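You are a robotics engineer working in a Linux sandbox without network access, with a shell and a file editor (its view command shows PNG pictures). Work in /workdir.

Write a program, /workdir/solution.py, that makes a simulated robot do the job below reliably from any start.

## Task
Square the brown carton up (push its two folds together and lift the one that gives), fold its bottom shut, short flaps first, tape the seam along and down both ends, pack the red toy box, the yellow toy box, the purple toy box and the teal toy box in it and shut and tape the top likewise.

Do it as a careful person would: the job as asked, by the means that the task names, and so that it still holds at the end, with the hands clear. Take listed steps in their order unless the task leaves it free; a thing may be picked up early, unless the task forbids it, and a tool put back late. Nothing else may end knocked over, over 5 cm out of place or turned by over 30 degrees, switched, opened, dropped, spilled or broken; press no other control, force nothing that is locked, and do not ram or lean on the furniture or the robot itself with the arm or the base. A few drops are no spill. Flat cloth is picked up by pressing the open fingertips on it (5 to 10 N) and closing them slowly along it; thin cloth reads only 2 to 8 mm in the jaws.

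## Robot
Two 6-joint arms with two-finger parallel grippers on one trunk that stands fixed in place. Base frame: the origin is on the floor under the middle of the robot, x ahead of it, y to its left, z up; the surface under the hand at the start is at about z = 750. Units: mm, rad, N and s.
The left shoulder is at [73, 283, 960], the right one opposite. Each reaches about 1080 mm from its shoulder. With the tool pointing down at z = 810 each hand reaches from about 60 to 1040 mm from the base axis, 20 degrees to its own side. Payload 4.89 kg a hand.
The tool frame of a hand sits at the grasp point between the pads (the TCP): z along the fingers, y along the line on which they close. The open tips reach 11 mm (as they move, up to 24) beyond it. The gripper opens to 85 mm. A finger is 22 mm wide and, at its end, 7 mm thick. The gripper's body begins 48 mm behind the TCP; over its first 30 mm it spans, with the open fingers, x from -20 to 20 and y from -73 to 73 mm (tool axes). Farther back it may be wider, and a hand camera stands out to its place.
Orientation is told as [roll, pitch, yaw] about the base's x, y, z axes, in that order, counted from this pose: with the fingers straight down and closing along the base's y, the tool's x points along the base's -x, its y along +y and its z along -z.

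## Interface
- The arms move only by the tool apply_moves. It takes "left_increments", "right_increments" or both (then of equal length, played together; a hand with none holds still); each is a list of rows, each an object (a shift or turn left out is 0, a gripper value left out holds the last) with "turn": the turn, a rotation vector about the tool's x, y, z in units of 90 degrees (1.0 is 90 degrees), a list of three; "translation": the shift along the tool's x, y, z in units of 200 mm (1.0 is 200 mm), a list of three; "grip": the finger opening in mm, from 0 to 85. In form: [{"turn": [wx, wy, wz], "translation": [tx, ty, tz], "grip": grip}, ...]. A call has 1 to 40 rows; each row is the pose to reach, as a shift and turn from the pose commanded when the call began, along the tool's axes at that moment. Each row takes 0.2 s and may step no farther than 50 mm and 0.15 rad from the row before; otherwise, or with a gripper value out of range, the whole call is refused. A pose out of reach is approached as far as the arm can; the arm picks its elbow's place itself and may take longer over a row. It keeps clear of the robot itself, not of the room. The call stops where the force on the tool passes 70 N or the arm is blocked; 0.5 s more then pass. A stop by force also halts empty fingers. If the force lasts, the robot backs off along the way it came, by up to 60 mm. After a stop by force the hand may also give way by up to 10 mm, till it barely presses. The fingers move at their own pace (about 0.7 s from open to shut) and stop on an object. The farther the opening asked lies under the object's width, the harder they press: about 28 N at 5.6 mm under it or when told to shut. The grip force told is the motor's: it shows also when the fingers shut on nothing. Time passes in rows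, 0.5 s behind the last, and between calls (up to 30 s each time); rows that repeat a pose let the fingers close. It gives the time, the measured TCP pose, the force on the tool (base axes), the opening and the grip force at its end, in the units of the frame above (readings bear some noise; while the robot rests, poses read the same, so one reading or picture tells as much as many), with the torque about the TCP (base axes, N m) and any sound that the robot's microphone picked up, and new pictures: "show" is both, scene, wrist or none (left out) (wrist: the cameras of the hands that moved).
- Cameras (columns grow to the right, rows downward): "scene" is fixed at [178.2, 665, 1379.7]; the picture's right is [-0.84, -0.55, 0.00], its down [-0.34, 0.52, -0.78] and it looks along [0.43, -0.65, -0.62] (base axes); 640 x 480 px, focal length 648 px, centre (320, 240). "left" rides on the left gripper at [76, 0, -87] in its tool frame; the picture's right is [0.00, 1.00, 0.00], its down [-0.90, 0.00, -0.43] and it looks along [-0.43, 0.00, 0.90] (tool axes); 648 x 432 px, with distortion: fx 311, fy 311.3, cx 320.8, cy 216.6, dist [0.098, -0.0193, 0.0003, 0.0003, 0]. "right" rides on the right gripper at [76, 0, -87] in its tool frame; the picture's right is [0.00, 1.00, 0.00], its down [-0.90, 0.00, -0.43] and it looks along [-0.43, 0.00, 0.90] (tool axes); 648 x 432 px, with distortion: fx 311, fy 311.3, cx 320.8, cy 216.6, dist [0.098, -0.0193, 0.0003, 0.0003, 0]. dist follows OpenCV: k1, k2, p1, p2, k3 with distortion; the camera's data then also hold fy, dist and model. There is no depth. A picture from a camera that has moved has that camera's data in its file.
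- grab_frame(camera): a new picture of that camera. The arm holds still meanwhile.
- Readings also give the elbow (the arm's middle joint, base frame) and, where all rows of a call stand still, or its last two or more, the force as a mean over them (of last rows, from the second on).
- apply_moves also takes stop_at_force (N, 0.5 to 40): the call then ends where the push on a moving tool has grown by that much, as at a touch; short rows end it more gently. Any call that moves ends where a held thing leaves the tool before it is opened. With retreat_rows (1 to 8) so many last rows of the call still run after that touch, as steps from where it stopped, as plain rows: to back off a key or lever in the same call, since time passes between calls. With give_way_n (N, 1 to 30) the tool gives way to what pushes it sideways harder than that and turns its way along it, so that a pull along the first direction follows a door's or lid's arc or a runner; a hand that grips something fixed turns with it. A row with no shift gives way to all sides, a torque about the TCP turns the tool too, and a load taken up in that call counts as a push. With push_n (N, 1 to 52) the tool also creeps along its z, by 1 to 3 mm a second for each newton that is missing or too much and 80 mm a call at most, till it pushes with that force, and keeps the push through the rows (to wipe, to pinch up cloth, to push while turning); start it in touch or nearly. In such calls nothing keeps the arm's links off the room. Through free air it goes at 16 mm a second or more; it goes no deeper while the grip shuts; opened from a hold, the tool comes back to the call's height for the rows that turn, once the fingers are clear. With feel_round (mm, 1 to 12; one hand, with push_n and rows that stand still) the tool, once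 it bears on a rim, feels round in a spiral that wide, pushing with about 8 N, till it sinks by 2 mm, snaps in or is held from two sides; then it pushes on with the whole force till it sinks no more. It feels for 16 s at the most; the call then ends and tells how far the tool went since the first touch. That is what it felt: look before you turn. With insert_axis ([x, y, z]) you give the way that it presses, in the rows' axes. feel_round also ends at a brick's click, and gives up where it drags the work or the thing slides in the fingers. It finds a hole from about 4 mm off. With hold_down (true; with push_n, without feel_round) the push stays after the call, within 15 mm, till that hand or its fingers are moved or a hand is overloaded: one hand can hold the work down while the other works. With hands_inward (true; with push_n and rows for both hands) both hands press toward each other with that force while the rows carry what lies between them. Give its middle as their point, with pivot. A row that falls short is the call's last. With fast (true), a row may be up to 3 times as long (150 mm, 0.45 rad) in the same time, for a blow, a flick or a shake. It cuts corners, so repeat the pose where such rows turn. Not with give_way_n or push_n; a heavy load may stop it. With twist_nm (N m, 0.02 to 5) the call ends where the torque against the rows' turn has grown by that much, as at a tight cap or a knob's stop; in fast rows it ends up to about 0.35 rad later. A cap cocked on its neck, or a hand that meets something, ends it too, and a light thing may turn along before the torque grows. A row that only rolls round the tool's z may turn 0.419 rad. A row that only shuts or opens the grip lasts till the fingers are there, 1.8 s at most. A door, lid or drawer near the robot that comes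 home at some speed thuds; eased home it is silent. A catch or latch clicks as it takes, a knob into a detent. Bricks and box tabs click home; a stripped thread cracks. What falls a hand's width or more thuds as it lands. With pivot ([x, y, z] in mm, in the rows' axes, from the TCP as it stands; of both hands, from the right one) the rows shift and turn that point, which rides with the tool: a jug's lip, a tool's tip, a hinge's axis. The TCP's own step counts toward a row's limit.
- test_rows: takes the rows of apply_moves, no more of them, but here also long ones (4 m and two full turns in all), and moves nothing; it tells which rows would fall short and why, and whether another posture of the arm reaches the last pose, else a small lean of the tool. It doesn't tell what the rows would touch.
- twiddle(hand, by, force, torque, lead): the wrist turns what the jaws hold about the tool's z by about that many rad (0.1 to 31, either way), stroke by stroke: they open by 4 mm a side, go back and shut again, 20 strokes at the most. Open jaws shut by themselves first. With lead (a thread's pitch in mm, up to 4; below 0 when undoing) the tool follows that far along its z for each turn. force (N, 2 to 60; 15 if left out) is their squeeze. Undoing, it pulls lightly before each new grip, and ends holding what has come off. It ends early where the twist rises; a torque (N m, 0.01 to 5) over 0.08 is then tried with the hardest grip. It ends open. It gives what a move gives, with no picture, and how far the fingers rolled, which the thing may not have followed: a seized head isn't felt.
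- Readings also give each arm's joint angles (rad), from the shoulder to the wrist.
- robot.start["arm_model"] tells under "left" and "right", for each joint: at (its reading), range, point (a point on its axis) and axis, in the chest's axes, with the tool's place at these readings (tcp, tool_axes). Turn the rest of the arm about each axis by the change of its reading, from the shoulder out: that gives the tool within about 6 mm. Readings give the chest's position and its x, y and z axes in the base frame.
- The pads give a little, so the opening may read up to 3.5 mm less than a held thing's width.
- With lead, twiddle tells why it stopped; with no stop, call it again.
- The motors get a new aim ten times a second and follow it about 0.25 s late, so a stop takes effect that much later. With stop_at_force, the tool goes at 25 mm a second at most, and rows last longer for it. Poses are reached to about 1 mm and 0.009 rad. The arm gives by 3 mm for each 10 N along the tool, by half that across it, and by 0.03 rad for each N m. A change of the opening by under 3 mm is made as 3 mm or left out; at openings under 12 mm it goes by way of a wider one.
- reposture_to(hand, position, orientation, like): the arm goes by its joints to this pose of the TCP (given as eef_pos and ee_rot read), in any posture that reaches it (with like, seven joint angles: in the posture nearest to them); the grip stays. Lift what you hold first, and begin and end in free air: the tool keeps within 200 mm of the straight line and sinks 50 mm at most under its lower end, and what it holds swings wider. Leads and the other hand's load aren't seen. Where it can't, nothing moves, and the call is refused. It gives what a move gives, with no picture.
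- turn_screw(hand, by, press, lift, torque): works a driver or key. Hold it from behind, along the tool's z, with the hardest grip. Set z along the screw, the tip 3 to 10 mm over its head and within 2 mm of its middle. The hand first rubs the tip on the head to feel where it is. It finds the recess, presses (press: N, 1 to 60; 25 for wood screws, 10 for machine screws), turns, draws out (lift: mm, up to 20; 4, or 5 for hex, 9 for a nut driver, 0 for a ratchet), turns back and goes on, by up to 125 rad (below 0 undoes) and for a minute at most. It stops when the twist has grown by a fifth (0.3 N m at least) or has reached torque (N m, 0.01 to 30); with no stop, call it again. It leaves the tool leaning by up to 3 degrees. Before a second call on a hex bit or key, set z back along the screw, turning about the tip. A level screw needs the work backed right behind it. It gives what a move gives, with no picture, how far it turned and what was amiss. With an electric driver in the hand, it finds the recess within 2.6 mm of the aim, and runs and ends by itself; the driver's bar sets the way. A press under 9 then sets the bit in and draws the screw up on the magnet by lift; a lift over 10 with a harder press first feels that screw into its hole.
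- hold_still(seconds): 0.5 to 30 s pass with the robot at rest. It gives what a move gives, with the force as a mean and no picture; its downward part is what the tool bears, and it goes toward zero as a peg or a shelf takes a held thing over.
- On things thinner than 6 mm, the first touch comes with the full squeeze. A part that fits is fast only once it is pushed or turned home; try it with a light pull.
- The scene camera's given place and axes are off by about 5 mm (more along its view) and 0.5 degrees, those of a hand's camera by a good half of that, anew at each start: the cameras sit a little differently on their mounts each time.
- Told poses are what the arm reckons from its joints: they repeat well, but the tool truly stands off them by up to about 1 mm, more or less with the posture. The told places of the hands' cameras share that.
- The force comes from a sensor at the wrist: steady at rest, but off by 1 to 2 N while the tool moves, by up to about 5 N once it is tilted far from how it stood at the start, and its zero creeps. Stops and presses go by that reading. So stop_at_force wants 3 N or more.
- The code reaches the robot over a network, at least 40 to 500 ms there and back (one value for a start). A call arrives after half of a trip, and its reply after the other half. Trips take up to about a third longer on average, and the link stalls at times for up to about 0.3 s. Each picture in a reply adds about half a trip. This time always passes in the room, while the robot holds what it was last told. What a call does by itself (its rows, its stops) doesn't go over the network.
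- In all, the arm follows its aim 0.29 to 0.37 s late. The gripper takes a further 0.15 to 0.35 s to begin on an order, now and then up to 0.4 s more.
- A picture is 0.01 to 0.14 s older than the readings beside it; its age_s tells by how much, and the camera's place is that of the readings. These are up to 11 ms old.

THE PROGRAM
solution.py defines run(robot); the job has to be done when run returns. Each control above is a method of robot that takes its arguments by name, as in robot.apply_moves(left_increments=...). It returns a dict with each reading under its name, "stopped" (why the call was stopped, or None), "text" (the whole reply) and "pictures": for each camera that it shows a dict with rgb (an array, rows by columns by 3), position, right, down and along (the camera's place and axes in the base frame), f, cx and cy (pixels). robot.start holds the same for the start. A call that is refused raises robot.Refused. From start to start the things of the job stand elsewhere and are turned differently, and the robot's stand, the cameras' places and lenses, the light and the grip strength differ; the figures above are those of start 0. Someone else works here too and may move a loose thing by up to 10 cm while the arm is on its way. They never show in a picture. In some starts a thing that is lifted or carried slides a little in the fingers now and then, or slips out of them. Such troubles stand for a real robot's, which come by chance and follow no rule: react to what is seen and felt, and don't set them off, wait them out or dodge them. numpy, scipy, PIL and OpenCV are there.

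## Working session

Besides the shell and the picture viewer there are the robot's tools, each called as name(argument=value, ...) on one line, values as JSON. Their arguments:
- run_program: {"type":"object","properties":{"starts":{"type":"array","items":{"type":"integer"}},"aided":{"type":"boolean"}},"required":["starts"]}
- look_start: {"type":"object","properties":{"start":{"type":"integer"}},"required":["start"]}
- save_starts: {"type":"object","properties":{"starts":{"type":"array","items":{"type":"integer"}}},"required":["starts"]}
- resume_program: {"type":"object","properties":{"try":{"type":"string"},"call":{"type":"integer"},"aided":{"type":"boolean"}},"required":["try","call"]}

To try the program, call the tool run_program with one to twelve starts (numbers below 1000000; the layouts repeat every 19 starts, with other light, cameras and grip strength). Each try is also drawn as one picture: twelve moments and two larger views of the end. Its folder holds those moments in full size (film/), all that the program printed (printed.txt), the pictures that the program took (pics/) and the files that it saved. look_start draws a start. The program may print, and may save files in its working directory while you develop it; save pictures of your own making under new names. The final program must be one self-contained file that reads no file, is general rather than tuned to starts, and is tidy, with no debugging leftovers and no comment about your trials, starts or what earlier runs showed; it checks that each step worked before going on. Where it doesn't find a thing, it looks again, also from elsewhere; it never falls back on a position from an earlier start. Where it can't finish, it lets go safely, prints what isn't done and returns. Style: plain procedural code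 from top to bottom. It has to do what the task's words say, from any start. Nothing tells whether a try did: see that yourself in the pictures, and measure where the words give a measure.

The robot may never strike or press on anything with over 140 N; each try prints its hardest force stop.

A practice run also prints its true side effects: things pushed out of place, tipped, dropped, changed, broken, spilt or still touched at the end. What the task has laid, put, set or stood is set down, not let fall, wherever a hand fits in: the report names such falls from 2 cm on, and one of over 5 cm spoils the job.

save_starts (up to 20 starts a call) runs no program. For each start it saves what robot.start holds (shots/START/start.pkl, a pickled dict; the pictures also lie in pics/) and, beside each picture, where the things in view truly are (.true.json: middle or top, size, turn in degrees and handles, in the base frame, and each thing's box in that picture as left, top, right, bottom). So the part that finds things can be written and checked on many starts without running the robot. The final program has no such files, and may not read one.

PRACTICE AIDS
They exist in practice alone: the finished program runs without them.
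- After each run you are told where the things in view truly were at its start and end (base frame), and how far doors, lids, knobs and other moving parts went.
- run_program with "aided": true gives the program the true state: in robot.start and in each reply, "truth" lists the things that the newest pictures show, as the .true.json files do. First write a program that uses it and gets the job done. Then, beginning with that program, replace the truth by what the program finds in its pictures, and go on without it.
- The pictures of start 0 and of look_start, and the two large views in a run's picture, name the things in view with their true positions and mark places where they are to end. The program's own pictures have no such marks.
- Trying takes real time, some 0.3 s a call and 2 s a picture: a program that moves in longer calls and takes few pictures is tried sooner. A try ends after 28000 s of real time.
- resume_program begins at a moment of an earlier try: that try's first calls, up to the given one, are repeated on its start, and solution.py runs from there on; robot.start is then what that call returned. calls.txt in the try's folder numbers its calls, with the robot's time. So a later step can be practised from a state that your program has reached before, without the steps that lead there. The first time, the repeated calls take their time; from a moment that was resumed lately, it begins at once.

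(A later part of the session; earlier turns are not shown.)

run_program(starts=[212,213,214,215,216,217,218,219,220,221,225,227])

```text
start 212: the program ran to its end; ended at 1436 s after 655 calls; force stops 0; side effects: none; picture: runs/084_start212/film.png
truly, at the start (base frame, mm): brown carton middle [775.0, -152.0, 752.0], turned -75.0 degrees; red toy box middle [541.0, 104.0, 770.0], turned -135.0 degrees; brown carton inside top [732.0, -164.0, 828.0], turned -75.0 degrees; yellow toy box middle [677.0, 7.0, 770.0], turned -73.0 degrees; purple toy box middle [452.0, 15.0, 770.0], turned -52.0 degrees; teal toy box middle [504.0, 224.0, 770.0], turned -70.0 degrees; brown carton front bottom flap middle [689.0, -176.0, 752.0], turned to 0.0 degrees (shut 90.0, open 0.0); brown carton left bottom flap middle [684.0, -141.0, 758.0], turned to 0.0 degrees (shut 90.0, open 0.0); brown carton back bottom flap middle [729.0, -320.0, 761.0], turned to 0.0 degrees (shut 90.0, open 0.0); brown carton left wall middle [765.0, -118.0, 758.0], turned to 2.0 degrees (shut 90.0, open 0.0); brown carton back wall middle [814.0, -297.0, 761.0], turned to 178.0 degrees (shut 90.0, open 0.0); brown carton left top flap middle [847.0, -96.0, 758.0], turned to 0.0 degrees (shut 90.0, open 0.0); brown carton front top flap middle [860.0, -129.0, 752.0], turned to 0.0 degrees (shut 90.0, open 0.0); brown carton back top flap middle [900.0, -273.0, 761.0], turned to 0.0 degrees (shut 90.0, open 0.0); leaflet middle [926.0, 88.0, 883.0], turned -56.0 degrees
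truly, at the end (base frame, mm): brown carton middle [737.0, -70.0, 802.0], turned -44.0 degrees
truly, parts that move: brown carton front bottom flap turns from 90 (shut) to 0 (open) degrees: 0 at the start, 0 to 90.3 on the way, 89.9 at the end; brown carton left bottom flap turns from 90 (shut) to 0 (open) degrees: 0 at the start, 0 to 90.9 on the way, 89.7 at the end; brown carton back bottom flap turns from 90 (shut) to 0 (open) degrees: 0 at the start, -0.1 to 90.3 on the way, 90 at the end; brown carton left wall turns from 90 (shut) to 0 (open) degrees: 2 at the start, 2 to 135 on the way, 90.2 at the end; brown carton back wall turns from 90 (shut) to 0 (open) degrees: 178 at the start, 45 to 178 on the way, 89.8 at the end; brown carton left top flap turns from 90 (shut) to 0 (open) degrees: 0 at the start, 0 to 90 on the way, 89.9 at the end; brown carton front top flap turns from 90 (shut) to 0 (open) degrees: 0 at the start, 0 to 90.3 on the way, 90.2 at the end; brown carton back top flap turns from 90 (shut) to 0 (open) degrees: 0 at the start, -0.4 to 90.3 on the way, 89.8 at the end
Done: find the things on the table
Done: square the carton up
Done: stand it bottom up
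Done: fold its bottom shut
Done: tape its bottom
Done: put the tape gun back
Done: turn the carton over
Done: pack the red toy box
Done: pack the yellow toy box
Done: pack the purple toy box
Done: pack the teal toy box
Done: fold its top shut
Done: tape its top
Done: put the tape gun back

start 213: the program ran to its end; ended at 1675 s after 634 calls; force stops 0; side effects: none; picture: runs/084_start213/film.png
truly, at the start (base frame, mm): red toy box middle [310.0, 65.0, 770.0], turned -115.0 degrees; brown carton inside top [339.0, -177.0, 828.0], turned -57.0 degrees; yellow toy box middle [419.0, 76.0, 770.0], turned 177.0 degrees; purple toy box middle [533.0, 90.0, 770.0], turned 84.0 degrees; teal toy box middle [342.0, 206.0, 770.0], turned 155.0 degrees; leaflet middle [739.0, -169.0, 883.0], turned -93.0 degrees; brown carton back top flap middle [532.0, -230.0, 761.0], turned to 0.0 degrees (shut 90.0, open 0.0); brown carton back wall middle [458.0, -278.0, 761.0], turned to 178.0 degrees (shut 90.0, open 0.0); brown carton right bottom flap middle [406.0, -354.0, 754.0], turned to -0.0 degrees (shut 90.0, open 0.0); brown carton back bottom flap middle [383.0, -326.0, 761.0], turned to 0.0 degrees (shut 90.0, open 0.0); red tape gun middle [416.0, -521.0, 779.0], turned 10.0 degrees; brown carton front top flap middle [451.0, -104.0, 752.0], turned to 0.0 degrees (shut 90.0, open 0.0); brown carton left top flap middle [429.0, -77.0, 758.0], turned to 0.0 degrees (shut 90.0, open 0.0); brown carton left wall middle [357.0, -123.0, 758.0], turned to 2.0 degrees (shut 90.0, open 0.0); brown carton front bottom flap middle [302.0, -201.0, 752.0], turned to 0.0 degrees (shut 90.0, open 0.0)
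truly, at the end (base frame, mm): brown carton middle [547.0, -260.0, 802.0], turned -121.0 degrees; red tape gun middle [430.0, -519.0, 779.0], turned 9.0 degrees; brown carton right top flap middle [442.0, -284.0, 849.0], turned to 89.7 degrees (shut 90.0, open 0.0); brown carton right wall middle [423.0, -317.0, 802.0], turned to 89.4 degrees (shut 90.0, open 0.0)
truly, parts that move: brown carton back top flap turns from 90 (shut) to 0 (open) degrees: 0 at the start, 0 to 90.3 on the way, 90 at the end; brown carton back wall turns from 90 (shut) to 0 (open) degrees: 178 at the start, 45 to 178 on the way, 90.6 at the end; brown carton right bottom flap turns from 90 (shut) to 0 (open) degrees: -0 at the start, -0 to 90.5 on the way, 89.7 at the end; brown carton back bottom flap turns from 90 (shut) to 0 (open) degrees: 0 at the start, -0.5 to 90.3 on the way, 90 at the end; brown carton front top flap turns from 90 (shut) to 0 (open) degrees: 0 at the start, 0 to 89.8 on the way, 89.7 at the end; brown carton left top flap turns from 90 (shut) to 0 (open) degrees: 0 at the start, 0 to 90.2 on the way, 89.7 at the end; brown carton left wall turns from 90 (shut) to 0 (open) degrees: 2 at the start, 2 to 135 on the way, 89.4 at the end; brown carton front bottom flap turns from 90 (shut) to 0 (open) degrees: 0 at the start, 0 to 90.3 on the way, 90 at the end
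Done: find the things on the table
Done: square the carton up
Done: stand it bottom up
Done: fold its bottom shut
Done: tape its bottom
Done: put the tape gun back
Done: turn the carton over
Done: pack the red toy box
Done: pack the yellow toy box
Done: pack the purple toy box
Done: pack the teal toy box
Done: fold its top shut
Done: tape its top
Done: put the tape gun back

start 214: the program ran to its end; ended at 1566 s after 624 calls; force stops 0; side effects: none; picture: runs/084_start214/film.png
truly, at the start (base frame, mm): brown carton middle [444.0, -149.0, 752.0], turned -71.0 degrees; red toy box middle [330.0, 66.0, 770.0], turned -94.0 degrees; brown carton inside top [401.0, -163.0, 828.0], turned -71.0 degrees; yellow toy box middle [444.0, 250.0, 770.0], turned 33.0 degrees; purple toy box middle [617.0, 23.0, 770.0], turned -65.0 degrees; teal toy box middle [486.0, 86.0, 770.0], turned 90.0 degrees; leaflet middle [738.0, -251.0, 883.0], turned -89.0 degrees; brown carton back top flap middle [576.0, -263.0, 761.0], turned to 0.0 degrees (shut 90.0, open 0.0); brown carton back wall middle [491.0, -291.0, 761.0], turned to 178.0 degrees (shut 90.0, open 0.0); brown carton front top flap middle [528.0, -121.0, 752.0], turned to 0.0 degrees (shut 90.0, open 0.0); brown carton left top flap middle [513.0, -89.0, 758.0], turned to 0.0 degrees (shut 90.0, open 0.0); brown carton left wall middle [432.0, -116.0, 758.0], turned to 2.0 degrees (shut 90.0, open 0.0); brown carton back bottom flap middle [407.0, -320.0, 761.0], turned to 0.0 degrees (shut 90.0, open 0.0); brown carton front bottom flap middle [359.0, -177.0, 752.0], turned to 0.0 degrees (shut 90.0, open 0.0)
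truly, at the end (base frame, mm): brown carton middle [539.0, -265.0, 802.0], turned -121.0 degrees; red tape gun middle [428.0, -567.0, 779.0], turned 9.0 degrees; brown carton right top flap middle [434.0, -289.0, 849.0], turned to 89.7 degrees (shut 90.0, open 0.0); brown carton right wall middle [415.0, -322.0, 802.0], turned to 89.4 degrees (shut 90.0, open 0.0)
truly, parts that move: brown carton back top flap turns from 90 (shut) to 0 (open) degrees: 0 at the start, 0 to 90.3 on the way, 90 at the end; brown carton back wall turns from 90 (shut) to 0 (open) degrees: 178 at the start, 45 to 178 on the way, 90.6 at the end; brown carton front top flap turns from 90 (shut) to 0 (open) degrees: 0 at the start, 0 to 90.2 on the way, 90 at the end; brown carton left top flap turns from 90 (shut) to 0 (open) degrees: 0 at the start, 0 to 90 on the way, 89.7 at the end; brown carton left wall turns from 90 (shut) to 0 (open) degrees: 2 at the start, 2 to 135 on the way, 89.4 at the end; brown carton back bottom flap turns from 90 (shut) to 0 (open) degrees: 0 at the start, -0.2 to 90.3 on the way, 90 at the end; brown carton front bottom flap turns from 90 (shut) to 0 (open) degrees: 0 at the start, 0 to 90.3 on the way, 90 at the end; brown carton left bottom flap turns from 90 (shut) to 0 (open) degrees: 0 at the start, 0 to 90.7 on the way, 89.7 at the end
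Done: find the things on the table
Done: square the carton up
Done: stand it bottom up
Done: fold its bottom shut
Done: tape its bottom
Done: put the tape gun back
Done: turn the carton over
Done: pack the red toy box
Done: pack the yellow toy box
Done: pack the purple toy box
Done: pack the teal toy box
Done: fold its top shut
Done: tape its top
Done: put the tape gun back

start 215: the program ran to its end; ended at 1289 s after 609 calls; force stops 0; side effects: none; picture: runs/084_start215/film.png
truly, at the start (base frame, mm): red toy box middle [322.0, 28.0, 770.0], turned 135.0 degrees; brown carton inside top [466.0, -53.0, 828.0], turned -92.0 degrees; yellow toy box middle [376.0, 206.0, 770.0], turned 180.0 degrees; purple toy box middle [678.0, 137.0, 770.0], turned -10.0 degrees; teal toy box middle [519.0, 148.0, 770.0], turned 70.0 degrees; leaflet middle [774.0, -198.0, 883.0], turned -84.0 degrees; brown carton back top flap middle [594.0, -208.0, 761.0], turned to 0.0 degrees (shut 90.0, open 0.0); brown carton right top flap middle [588.0, -242.0, 754.0], turned to -0.0 degrees (shut 90.0, open 0.0); brown carton back wall middle [505.0, -204.0, 761.0], turned to 178.0 degrees (shut 90.0, open 0.0); brown carton right wall middle [503.0, -240.0, 754.0], turned to 2.0 degrees (shut 90.0, open 0.0); brown carton front top flap middle [599.0, -58.0, 752.0], turned to 0.0 degrees (shut 90.0, open 0.0); brown carton right bottom flap middle [419.0, -236.0, 754.0], turned to -0.0 degrees (shut 90.0, open 0.0); brown carton back bottom flap middle [416.0, -201.0, 761.0], turned to 0.0 degrees (shut 90.0, open 0.0); brown carton left top flap middle [596.0, -23.0, 758.0], turned to 0.0 degrees (shut 90.0, open 0.0); brown carton left wall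 middle [512.0, -19.0, 758.0], turned to 2.0 degrees (shut 90.0, open 0.0); brown carton front bottom flap middle [422.0, -51.0, 752.0], turned to 0.0 degrees (shut 90.0, open 0.0)
truly, at the end (base frame, mm): brown carton middle [576.0, -166.0, 802.0], turned -121.0 degrees; red tape gun middle [483.0, -569.0, 779.0], turned 10.0 degrees
truly, parts that move: brown carton back top flap turns from 90 (shut) to 0 (open) degrees: 0 at the start, -0.3 to 90.3 on the way, 90 at the end; brown carton right top flap turns from 90 (shut) to 0 (open) degrees: -0 at the start, -0 to 90 on the way, 89.7 at the end; brown carton back wall turns from 90 (shut) to 0 (open) degrees: 178 at the start, 45 to 178 on the way, 89.7 at the end; brown carton right wall turns from 90 (shut) to 0 (open) degrees: 2 at the start, 2 to 135 on the way, 90.3 at the end; brown carton front top flap turns from 90 (shut) to 0 (open) degrees: 0 at the start, -0.3 to 90.3 on the way, 90 at the end; brown carton right bottom flap turns from 90 (shut) to 0 (open) degrees: -0 at the start, -0 to 91.2 on the way, 89.7 at the end; brown carton back bottom flap turns from 90 (shut) to 0 (open) degrees: 0 at the start, 0 to 90.3 on the way, 90 at the end; brown carton left top flap turns from 90 (shut) to 0 (open) degrees: 0 at the start, 0 to 90 on the way, 89.7 at the end
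Done: find the things on the table
Done: square the carton up
Done: stand it bottom up
Done: fold its bottom shut
Done: tape its bottom
Done: put the tape gun back
Done: turn the carton over
Done: pack the red toy box
Done: pack the yellow toy box
Done: pack the purple toy box
Done: pack the teal toy box
Done: fold its top shut
Done: tape its top
Done: put the tape gun back

start 216: the program ran to its end; ended at 1910 s after 869 calls; force stops 0; side effects: none; picture: runs/084_start216/film.png
truly, at the start (base frame, mm): red toy box middle [521.0, 105.0, 770.0], turned -41.0 degrees; brown carton inside top [417.0, -112.0, 828.0], turned -74.0 degrees; yellow toy box middle [398.0, 238.0, 770.0], turned 49.0 degrees; purple toy box middle [642.0, 247.0, 770.0], turned -167.0 degrees; teal toy box middle [549.0, 276.0, 770.0], turned 173.0 degrees; brown carton back top flap middle [586.0, -220.0, 761.0], turned to 0.0 degrees (shut 90.0, open 0.0); brown carton back wall middle [500.0, -244.0, 761.0], turned to 178.0 degrees (shut 90.0, open 0.0); brown carton front top flap middle [546.0, -76.0, 752.0], turned to 0.0 degrees (shut 90.0, open 0.0); brown carton right top flap middle [592.0, -255.0, 754.0], turned to -0.0 degrees (shut 90.0, open 0.0); brown carton left top flap middle [532.0, -43.0, 758.0], turned to 0.0 degrees (shut 90.0, open 0.0); brown carton right wall middle [510.0, -278.0, 754.0], turned to 2.0 degrees (shut 90.0, open 0.0); brown carton left wall middle [450.0, -66.0, 758.0], turned to 2.0 degrees (shut 90.0, open 0.0); leaflet middle [756.0, -64.0, 883.0], turned -82.0 degrees; brown carton back bottom flap middle [415.0, -268.0, 761.0], turned to 0.0 degrees (shut 90.0, open 0.0); brown carton front bottom flap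 middle [374.0, -124.0, 752.0], turned to 0.0 degrees (shut 90.0, open 0.0); brown carton right bottom flap middle [428.0, -301.0, 754.0], turned to -0.0 degrees (shut 90.0, open 0.0)
truly, at the end (base frame, mm): brown carton middle [575.0, -178.0, 802.0], turned -111.0 degrees; red tape gun middle [480.0, -465.0, 779.0], turned 10.0 degrees
truly, parts that move: brown carton back top flap turns from 90 (shut) to 0 (open) degrees: 0 at the start, 0 to 90.3 on the way, 90 at the end; brown carton back wall turns from 90 (shut) to 0 (open) degrees: 178 at the start, 45 to 178 on the way, 90.6 at the end; brown carton front top flap turns from 90 (shut) to 0 (open) degrees: 0 at the start, -0.3 to 90.3 on the way, 90 at the end; brown carton right top flap turns from 90 (shut) to 0 (open) degrees: -0 at the start, -0 to 90 on the way, 89.7 at the end; brown carton left top flap turns from 90 (shut) to 0 (open) degrees: 0 at the start, 0 to 90.2 on the way, 89.7 at the end; brown carton right wall turns from 90 (shut) to 0 (open) degrees: 2 at the start, 2 to 135 on the way, 89.4 at the end; brown carton left wall turns from 90 (shut) to 0 (open) degrees: 2 at the start, 2 to 135 on the way, 89.4 at the end; brown carton back bottom flap turns from 90 (shut) to 0 (open) degrees: 0 at the start, -0.2 to 90.3 on the way, 90 at the end
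Done: find the things on the table
Done: square the carton up
Done: stand it bottom up
Done: fold its bottom shut
Done: tape its bottom
Done: put the tape gun back
Done: turn the carton over
Done: pack the red toy box
Trouble: the toy box does not go down to its place
Done: pack the yellow toy box
Trouble: the toy box does not go down to its place
Done: pack the purple toy box
Trouble: the teal toy box has slid in the fingers
Done: pack the teal toy box
Done: fold its top shut
Done: tape its top
Done: put the tape gun back

start 217: the program ran to its end; ended at 1308 s after 614 calls; force stops 0; side effects: none; picture: runs/084_start217/film.png
truly, at the start (base frame, mm): red toy box middle [555.0, 46.0, 770.0], turned 6.0 degrees; brown carton inside top [342.0, -110.0, 828.0], turned -90.0 degrees; yellow toy box middle [300.0, 249.0, 770.0], turned 137.0 degrees; purple toy box middle [438.0, 100.0, 770.0], turned 4.0 degrees; teal toy box middle [506.0, 238.0, 770.0], turned -137.0 degrees; leaflet middle [721.0, -185.0, 883.0], turned -90.0 degrees; brown carton back top flap middle [476.0, -260.0, 761.0], turned to 0.0 degrees (shut 90.0, open 0.0); brown carton front top flap middle [476.0, -110.0, 752.0], turned to 0.0 degrees (shut 90.0, open 0.0); brown carton left top flap middle [472.0, -75.0, 758.0], turned to 0.0 degrees (shut 90.0, open 0.0); brown carton right top flap middle [472.0, -295.0, 754.0], turned to -0.0 degrees (shut 90.0, open 0.0); brown carton back wall middle [387.0, -260.0, 761.0], turned to 178.0 degrees (shut 90.0, open 0.0); brown carton left wall middle [387.0, -75.0, 758.0], turned to 2.0 degrees (shut 90.0, open 0.0); brown carton right wall middle [387.0, -295.0, 754.0], turned to 2.0 degrees (shut 90.0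, open 0.0)
truly, at the end (base frame, mm): brown carton middle [535.0, -225.0, 802.0], turned -121.0 degrees; red tape gun middle [430.0, -520.0, 779.0], turned 9.0 degrees; brown carton right top flap middle [431.0, -250.0, 849.0], turned to 89.9 degrees (shut 90.0, open 0.0); brown carton right wall middle [411.0, -283.0, 802.0], turned to 89.5 degrees (shut 90.0, open 0.0)
truly, parts that move: brown carton back top flap turns from 90 (shut) to 0 (open) degrees: 0 at the start, 0 to 90.3 on the way, 90 at the end; brown carton front top flap turns from 90 (shut) to 0 (open) degrees: 0 at the start, 0 to 90.3 on the way, 90.2 at the end; brown carton left top flap turns from 90 (shut) to 0 (open) degrees: 0 at the start, 0 to 90.1 on the way, 89.9 at the end; brown carton right top flap turns from 90 (shut) to 0 (open) degrees: -0 at the start, -0 to 90 on the way, 89.9 at the end; brown carton back wall turns from 90 (shut) to 0 (open) degrees: 178 at the start, 45 to 178 on the way, 90.5 at the end; brown carton left wall turns from 90 (shut) to 0 (open) degrees: 2 at the start, 2 to 135 on the way, 89.5 at the end; brown carton right wall turns from 90 (shut) to 0 (open) degrees: 2 at the start, 2 to 135 on the way, 89.5 at the end; brown carton right bottom flap turns from 90 (shut) to 0 (open) degrees: -0 at the start, -0 to 90.1 on the way, 89.7 at the end
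Done: find the things on the table
Done: square the carton up
Done: stand it bottom up
Done: fold its bottom shut
Done: tape its bottom
Done: put the tape gun back
Done: turn the carton over
Done: pack the red toy box
Done: pack the yellow toy box
Done: pack the purple toy box
Done: pack the teal toy box
Done: fold its top shut
Done: tape its top
Done: put the tape gun back

start 218: the program ran to its end; ended at 1371 s after 612 calls; force stops 0; side effects: none; picture: runs/084_start218/film.png
truly, at the start (base frame, mm): red toy box middle [671.0, 181.0, 770.0], turned 99.0 degrees; brown carton inside top [357.0, -67.0, 828.0], turned -98.0 degrees; yellow toy box middle [377.0, 320.0, 770.0], turned -117.0 degrees; purple toy box middle [495.0, 147.0, 770.0], turned -45.0 degrees; teal toy box middle [602.0, 314.0, 770.0], turned 74.0 degrees; leaflet middle [773.0, -161.0, 883.0], turned -87.0 degrees; brown carton front top flap middle [490.0, -85.0, 752.0], turned to 0.0 degrees (shut 90.0, open 0.0); brown carton left top flap middle [490.0, -50.0, 758.0], turned to 0.0 degrees (shut 90.0, open 0.0); brown carton back top flap middle [469.0, -233.0, 761.0], turned to 0.0 degrees (shut 90.0, open 0.0); brown carton right top flap middle [460.0, -268.0, 754.0], turned to -0.0 degrees (shut 90.0, open 0.0); brown carton left wall middle [406.0, -38.0, 758.0], turned to 2.0 degrees (shut 90.0, open 0.0); brown carton back wall middle [381.0, -221.0, 761.0], turned to 178.0 degrees (shut 90.0, open 0.0); brown carton right wall middle [376.0, -256.0, 754.0], turned to 2.0 degrees (shut 90.0, open 0.0); brown carton left bottom flap middle [322.0, -26.0, 758.0], turned to 0.0 degrees (shut 90.0, open 0.0); brown carton front bottom flap middle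 [314.0, -61.0, 752.0], turned to 0.0 degrees (shut 90.0, open 0.0); red tape gun middle [466.0, -471.0, 779.0], turned 10.0 degrees
truly, at the end (base frame, mm): brown carton middle [504.0, -117.0, 802.0], turned -111.0 degrees; red tape gun middle [477.0, -470.0, 779.0], turned 10.0 degrees
truly, parts that move: brown carton front top flap turns from 90 (shut) to 0 (open) degrees: 0 at the start, -0.1 to 90.3 on the way, 90 at the end; brown carton left top flap turns from 90 (shut) to 0 (open) degrees: 0 at the start, 0 to 90 on the way, 89.7 at the end; brown carton back top flap turns from 90 (shut) to 0 (open) degrees: 0 at the start, 0 to 90.3 on the way, 90 at the end; brown carton right top flap turns from 90 (shut) to 0 (open) degrees: -0 at the start, -0 to 90 on the way, 89.7 at the end; brown carton left wall turns from 90 (shut) to 0 (open) degrees: 2 at the start, 2 to 135 on the way, 89.5 at the end; brown carton back wall turns from 90 (shut) to 0 (open) degrees: 178 at the start, 45 to 178 on the way, 90.5 at the end; brown carton right wall turns from 90 (shut) to 0 (open) degrees: 2 at the start, 2 to 135 on the way, 89.5 at the end; brown carton left bottom flap turns from 90 (shut) to 0 (open) degrees: 0 at the start, 0 to 90 on the way, 89.7 at the end
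Done: find the things on the table
Done: square the carton up
Done: stand it bottom up
Done: fold its bottom shut
Done: tape its bottom
Done: put the tape gun back
Done: turn the carton over
Done: pack the red toy box
Done: pack the yellow toy box
Done: pack the purple toy box
Done: pack the teal toy box
Done: fold its top shut
Done: tape its top
Done: put the tape gun back

start 219: the program ran to its end; ended at 1423 s after 671 calls; force stops 0; side effects: none; picture: runs/084_start219/film.png
truly, at the start (base frame, mm): red toy box middle [265.0, 11.0, 770.0], turned 23.0 degrees; brown carton inside top [299.0, -185.0, 828.0], turned -82.0 degrees; yellow toy box middle [477.0, 18.0, 770.0], turned 180.0 degrees; purple toy box middle [604.0, 97.0, 770.0], turned -120.0 degrees; teal toy box middle [466.0, 199.0, 770.0], turned 54.0 degrees; leaflet middle [675.0, -203.0, 883.0], turned -75.0 degrees; brown carton back top flap middle [453.0, -313.0, 761.0], turned to 0.0 degrees (shut 90.0, open 0.0); brown carton right top flap middle [454.0, -349.0, 754.0], turned to -0.0 degrees (shut 90.0, open 0.0); brown carton back wall middle [365.0, -326.0, 761.0], turned to 178.0 degrees (shut 90.0, open 0.0); brown carton right wall middle [371.0, -361.0, 754.0], turned to 2.0 degrees (shut 90.0, open 0.0); brown carton front top flap middle [431.0, -165.0, 752.0], turned to 0.0 degrees (shut 90.0, open 0.0); brown carton left top flap middle [422.0, -131.0, 758.0], turned to 0.0 degrees (shut 90.0, open 0.0); red tape gun middle [416.0, -571.0, 779.0], turned 10.0 degrees; brown carton back bottom flap middle [277.0, -340.0, 761.0], turned to 0.0 degrees (shut 90.0, open 0.0); brown carton right bottom flap middle [286.0, -374.0, 754.0], turned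 to -0.0 degrees (shut 90.0, open 0.0); brown carton left wall middle [338.0, -143.0, 758.0], turned to 2.0 degrees (shut 90.0, open 0.0)
truly, at the end (base frame, mm): brown carton middle [482.0, -103.0, 802.0], turned -111.0 degrees; red tape gun middle [430.0, -571.0, 779.0], turned 10.0 degrees
truly, parts that move: brown carton back top flap turns from 90 (shut) to 0 (open) degrees: 0 at the start, 0 to 90.3 on the way, 90 at the end; brown carton right top flap turns from 90 (shut) to 0 (open) degrees: -0 at the start, -0 to 90 on the way, 89.7 at the end; brown carton back wall turns from 90 (shut) to 0 (open) degrees: 178 at the start, 45 to 178 on the way, 90.5 at the end; brown carton right wall turns from 90 (shut) to 0 (open) degrees: 2 at the start, 2 to 135 on the way, 89.5 at the end; brown carton front top flap turns from 90 (shut) to 0 (open) degrees: 0 at the start, -0.2 to 90.3 on the way, 90 at the end; brown carton left top flap turns from 90 (shut) to 0 (open) degrees: 0 at the start, 0 to 90 on the way, 89.7 at the end; brown carton back bottom flap turns from 90 (shut) to 0 (open) degrees: 0 at the start, -0.2 to 90.2 on the way, 90 at the end; brown carton right bottom flap turns from 90 (shut) to 0 (open) degrees: -0 at the start, -0 to 90.3 on the way, 89.7 at the end
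Done: find the things on the table
Done: square the carton up
Done: stand it bottom up
Done: fold its bottom shut
Done: tape its bottom
Done: put the tape gun back
Done: turn the carton over
Done: pack the red toy box
Done: pack the yellow toy box
Trouble: the purple toy box slipped out of the fingers
Done: pack the purple toy box
Done: pack the teal toy box
Done: fold its top shut
Trouble: the tape gun slipped out of the fingers
Done: tape its top
Done: put the tape gun back

start 220: the program ran to its end; ended at 1602 s after 682 calls; force stops 0; side effects: none; picture: runs/084_start220/film.png
truly, at the start (base frame, mm): brown carton middle [560.0, -121.0, 752.0], turned -81.0 degrees; red toy box middle [446.0, 94.0, 770.0], turned 92.0 degrees; brown carton inside top [516.0, -128.0, 828.0], turned -81.0 degrees; yellow toy box middle [454.0, 290.0, 770.0], turned -174.0 degrees; purple toy box middle [594.0, 130.0, 770.0], turned 112.0 degrees; teal toy box middle [560.0, 254.0, 770.0], turned 172.0 degrees; brown carton back wall middle [584.0, -269.0, 761.0], turned to 178.0 degrees (shut 90.0, open 0.0); brown carton back top flap middle [671.0, -256.0, 761.0], turned to 0.0 degrees (shut 90.0, open 0.0); brown carton right wall middle [589.0, -304.0, 754.0], turned to 2.0 degrees (shut 90.0, open 0.0); brown carton right top flap middle [673.0, -291.0, 754.0], turned to -0.0 degrees (shut 90.0, open 0.0); brown carton back bottom flap middle [496.0, -283.0, 761.0], turned to 0.0 degrees (shut 90.0, open 0.0); brown carton front top flap middle [648.0, -107.0, 752.0], turned to 0.0 degrees (shut 90.0, open 0.0); brown carton left wall middle [555.0, -87.0, 758.0], turned to 2.0 degrees (shut 90.0, open 0.0); brown carton right bottom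 flap middle [505.0, -317.0, 754.0], turned to -0.0 degrees (shut 90.0, open 0.0); brown carton left top flap middle [639.0, -73.0, 758.0], turned to 0.0 degrees (shut 90.0, open 0.0); leaflet middle [836.0, -131.0, 883.0], turned -82.0 degrees
truly, at the end (base frame, mm): brown carton middle [600.0, -232.0, 802.0], turned -120.0 degrees; red tape gun middle [529.0, -518.0, 779.0], turned 10.0 degrees
truly, parts that move: brown carton back wall turns from 90 (shut) to 0 (open) degrees: 178 at the start, 45 to 178 on the way, 89.8 at the end; brown carton back top flap turns from 90 (shut) to 0 (open) degrees: 0 at the start, -0.3 to 90.3 on the way, 90 at the end; brown carton right wall turns from 90 (shut) to 0 (open) degrees: 2 at the start, 2 to 135 on the way, 90.2 at the end; brown carton right top flap turns from 90 (shut) to 0 (open) degrees: -0 at the start, -0 to 90 on the way, 89.7 at the end; brown carton back bottom flap turns from 90 (shut) to 0 (open) degrees: 0 at the start, 0 to 90.3 on the way, 90 at the end; brown carton front top flap turns from 90 (shut) to 0 (open) degrees: 0 at the start, 0 to 90.3 on the way, 90 at the end; brown carton left wall turns from 90 (shut) to 0 (open) degrees: 2 at the start, 2 to 135 on the way, 90.2 at the end; brown carton right bottom flap turns from 90 (shut) to 0 (open) degrees: -0 at the start, -0 to 91.6 on the way, 89.7 at the end
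Done: find the things on the table
Done: square the carton up
Done: stand it bottom up
Done: fold its bottom shut
Trouble: the tape gun slipped out of the fingers
Done: tape its bottom
Done: put the tape gun back
Done: turn the carton over
Trouble: the red toy box has been moved
Done: pack the red toy box
Done: pack the yellow toy box
Done: pack the purple toy box
Done: pack the teal toy box
Done: fold its top shut
Done: tape its top
Done: put the tape gun back

start 221: the program ran to its end; ended at 1390 s after 624 calls; force stops 0; side effects: none; picture: runs/084_start221/film.png
truly, at the start (base frame, mm): red toy box middle [601.0, 167.0, 770.0], turned -44.0 degrees; brown carton inside top [392.0, -45.0, 828.0], turned -69.0 degrees; yellow toy box middle [619.0, 32.0, 770.0], turned -136.0 degrees; purple toy box middle [482.0, 322.0, 770.0], turned 144.0 degrees; teal toy box middle [351.0, 270.0, 770.0], turned 75.0 degrees; brown carton back top flap middle [571.0, -138.0, 761.0], turned to 0.0 degrees (shut 90.0, open 0.0); leaflet middle [799.0, -202.0, 883.0], turned -88.0 degrees; brown carton right top flap middle [579.0, -172.0, 754.0], turned to -0.0 degrees (shut 90.0, open 0.0); brown carton back wall middle [488.0, -169.0, 761.0], turned to 178.0 degrees (shut 90.0, open 0.0); brown carton right wall middle [500.0, -202.0, 754.0], turned to 2.0 degrees (shut 90.0, open 0.0); brown carton front top flap middle [517.0, 3.0, 752.0], turned to 0.0 degrees (shut 90.0, open 0.0); brown carton left top flap middle [501.0, 34.0, 758.0], turned to 0.0 degrees (shut 90.0, open 0.0); brown carton back bottom flap middle [404.0, -201.0, 761.0], turned to 0.0 degrees (shut 90.0, open 0.0); brown carton left wall middle [422.0, 4.0, 758.0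], turned to 2.0 degrees (shut 90.0, open 0.0); brown carton right bottom flap middle [421.0, -232.0, 754.0], turned to -0.0 degrees (shut 90.0, open 0.0); brown carton front bottom flap middle [351.0, -61.0, 752.0], turned to 0.0 degrees (shut 90.0, open 0.0)
truly, at the end (base frame, mm): brown carton middle [534.0, -143.0, 802.0], turned -120.0 degrees; red tape gun middle [475.0, -521.0, 779.0], turned 10.0 degrees
truly, parts that move: brown carton back top flap turns from 90 (shut) to 0 (open) degrees: 0 at the start, -0.2 to 90.3 on the way, 90.2 at the end; brown carton right top flap turns from 90 (shut) to 0 (open) degrees: -0 at the start, -0 to 90 on the way, 89.9 at the end; brown carton back wall turns from 90 (shut) to 0 (open) degrees: 178 at the start, 45 to 178 on the way, 90 at the end; brown carton right wall turns from 90 (shut) to 0 (open) degrees: 2 at the start, 2 to 135 on the way, 90 at the end; brown carton front top flap turns from 90 (shut) to 0 (open) degrees: 0 at the start, -0.4 to 90.3 on the way, 90.3 at the end; brown carton left top flap turns from 90 (shut) to 0 (open) degrees: 0 at the start, 0 to 90.7 on the way, 89.9 at the end; brown carton back bottom flap turns from 90 (shut) to 0 (open) degrees: 0 at the start, -0.1 to 90.3 on the way, 90 at the end; brown carton left wall turns from 90 (shut) to 0 (open) degrees: 2 at the start, 2 to 135 on the way, 90 at the end
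Done: find the things on the table
Done: square the carton up
Done: stand it bottom up
Done: fold its bottom shut
Done: tape its bottom
Done: put the tape gun back
Done: turn the carton over
Done: pack the red toy box
Done: pack the yellow toy box
Done: pack the purple toy box
Done: pack the teal toy box
Done: fold its top shut
Trouble: the tape gun slipped out of the fingers
Done: tape its top
Done: put the tape gun back

start 225: the program ran to its end; ended at 1638 s after 680 calls; force stops 0; side effects: none; picture: runs/084_start225/film.png
truly, at the start (base frame, mm): brown carton middle [737.0, -164.0, 752.0], turned -41.0 degrees; red toy box middle [537.0, -128.0, 770.0], turned -35.0 degrees; brown carton inside top [708.0, -198.0, 828.0], turned -41.0 degrees; yellow toy box middle [397.0, 3.0, 770.0], turned 156.0 degrees; purple toy box middle [622.0, 18.0, 770.0], turned -15.0 degrees; teal toy box middle [719.0, 171.0, 770.0], turned 132.0 degrees; brown carton front bottom flap middle [678.0, -231.0, 752.0], turned to 0.0 degrees (shut 90.0, open 0.0); brown carton left bottom flap middle [655.0, -205.0, 758.0], turned to 0.0 degrees (shut 90.0, open 0.0); brown carton back bottom flap middle [791.0, -330.0, 761.0], turned to 0.0 degrees (shut 90.0, open 0.0); brown carton left wall middle [711.0, -141.0, 758.0], turned to 2.0 degrees (shut 90.0, open 0.0); brown carton back wall middle [850.0, -263.0, 761.0], turned to 178.0 degrees (shut 90.0, open 0.0); brown carton left top flap middle [767.0, -77.0, 758.0], turned to 0.0 degrees (shut 90.0, open 0.0); brown carton front top flap middle [796.0, -97.0, 752.0], turned to 0.0 degrees (shut 90.0, open 0.0); brown carton back top flap middle [908.0, -196.0, 761.0], turned to 0.0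 degrees (shut 90.0, open 0.0)
truly, at the end (base frame, mm): brown carton middle [740.0, -63.0, 802.0], turned -44.0 degrees
truly, parts that move: brown carton front bottom flap turns from 90 (shut) to 0 (open) degrees: 0 at the start, 0 to 90.3 on the way, 89.9 at the end; brown carton left bottom flap turns from 90 (shut) to 0 (open) degrees: 0 at the start, 0 to 90.7 on the way, 89.7 at the end; brown carton back bottom flap turns from 90 (shut) to 0 (open) degrees: 0 at the start, 0 to 90.3 on the way, 90 at the end; brown carton left wall turns from 90 (shut) to 0 (open) degrees: 2 at the start, 2 to 135 on the way, 90.1 at the end; brown carton back wall turns from 90 (shut) to 0 (open) degrees: 178 at the start, 45 to 178 on the way, 89.9 at the end; brown carton left top flap turns from 90 (shut) to 0 (open) degrees: 0 at the start, 0 to 90 on the way, 89.9 at the end; brown carton front top flap turns from 90 (shut) to 0 (open) degrees: 0 at the start, -0.3 to 90.3 on the way, 90.2 at the end; brown carton back top flap turns from 90 (shut) to 0 (open) degrees: 0 at the start, 0 to 90.3 on the way, 89.8 at the end
Done: find the things on the table
Done: square the carton up
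Done: stand it bottom up
Done: fold its bottom shut
Done: tape its bottom
Done: put the tape gun back
Done: turn the carton over
Trouble: the red toy box has been moved
Done: pack the red toy box
Done: pack the yellow toy box
Done: pack the purple toy box
Done: pack the teal toy box
Done: fold its top shut
Done: tape its top
Done: put the tape gun back

start 227: the program ran to its end; ended at 1481 s after 645 calls; force stops 0; side effects: none; picture: runs/084_start227/film.png
truly, at the start (base frame, mm): brown carton middle [446.0, -108.0, 752.0], turned -101.0 degrees; red toy box middle [481.0, 73.0, 770.0], turned -25.0 degrees; brown carton inside top [402.0, -99.0, 828.0], turned -101.0 degrees; yellow toy box middle [333.0, 246.0, 770.0], turned 55.0 degrees; purple toy box middle [636.0, 169.0, 770.0], turned 30.0 degrees; teal toy box middle [519.0, 245.0, 770.0], turned -30.0 degrees; brown carton left top flap middle [536.0, -89.0, 758.0], turned to 0.0 degrees (shut 90.0, open 0.0); brown carton front top flap middle [533.0, -125.0, 752.0], turned to 0.0 degrees (shut 90.0, open 0.0); leaflet middle [771.0, -185.0, 883.0], turned -90.0 degrees; brown carton left wall middle [453.0, -73.0, 758.0], turned to 2.0 degrees (shut 90.0, open 0.0); brown carton back top flap middle [504.0, -272.0, 761.0], turned to 0.0 degrees (shut 90.0, open 0.0); brown carton back wall middle [417.0, -255.0, 761.0], turned to 178.0 degrees (shut 90.0, open 0.0); brown carton left bottom flap middle [369.0, -57.0, 758.0], turned to 0.0 degrees (shut 90.0, open 0.0); brown carton right top flap middle [494.0, -306.0, 754.0], turned to -0.0 degrees (shut 90.0, open 0.0); brown carton front bottom flap middle [359.0, -91.0, 752.0], turned to 0.0 degrees (shut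 90.0, open 0.0); brown carton right wall middle [410.0, -289.0, 754.0], turned to 2.0 degrees (shut 90.0, open 0.0)
truly, at the end (base frame, mm): brown carton middle [520.0, -219.0, 802.0], turned -121.0 degrees; red tape gun middle [483.0, -515.0, 779.0], turned 10.0 degrees; brown carton right top flap middle [416.0, -243.0, 849.0], turned to 89.7 degrees (shut 90.0, open 0.0); brown carton right wall middle [396.0, -276.0, 802.0], turned to 89.5 degrees (shut 90.0, open 0.0)
truly, parts that move: brown carton left top flap turns from 90 (shut) to 0 (open) degrees: 0 at the start, 0 to 90.7 on the way, 89.7 at the end; brown carton front top flap turns from 90 (shut) to 0 (open) degrees: 0 at the start, -0.2 to 90.3 on the way, 90 at the end; brown carton left wall turns from 90 (shut) to 0 (open) degrees: 2 at the start, 2 to 135 on the way, 89.5 at the end; brown carton back top flap turns from 90 (shut) to 0 (open) degrees: 0 at the start, 0 to 90.3 on the way, 90 at the end; brown carton back wall turns from 90 (shut) to 0 (open) degrees: 178 at the start, 45 to 178 on the way, 90.5 at the end; brown carton left bottom flap turns from 90 (shut) to 0 (open) degrees: 0 at the start, 0 to 91.5 on the way, 89.7 at the end; brown carton right top flap turns from 90 (shut) to 0 (open) degrees: -0 at the start, -0 to 90.4 on the way, 89.7 at the end; brown carton front bottom flap turns from 90 (shut) to 0 (open) degrees: 0 at the start, 0 to 90.3 on the way, 90 at the end
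Done: find the things on the table
Done: square the carton up
Done: stand it bottom up
Done: fold its bottom shut
Done: tape its bottom
Done: put the tape gun back
Done: turn the carton over
Done: pack the red toy box
Trouble: the yellow toy box has been moved
Done: pack the yellow toy box
Done: pack the purple toy box
Done: pack the teal toy box
Done: fold its top shut
Done: tape its top
Done: put the tape gun back
```

```bash
cd /workdir; md5sum solution.py dev/final_v2.py; rm -f view/[ab].png; python3 dev/ver.py 084 0 6 a; python3 dev/ver.py 084 6 6 b; ls -la view/a.png view/b.png; wc solution.py
```

```text
b3af9daf629b59795812f44030aa1bd5  solution.py
b3af9daf629b59795812f44030aa1bd5  dev/final_v2.py
-rw-r--r-- 1 agent agent 3404753 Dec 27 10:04 view/a.png
-rw-r--r-- 1 agent agent 3410550 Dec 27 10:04 view/b.png
 1741 10337 78347 solution.py
```

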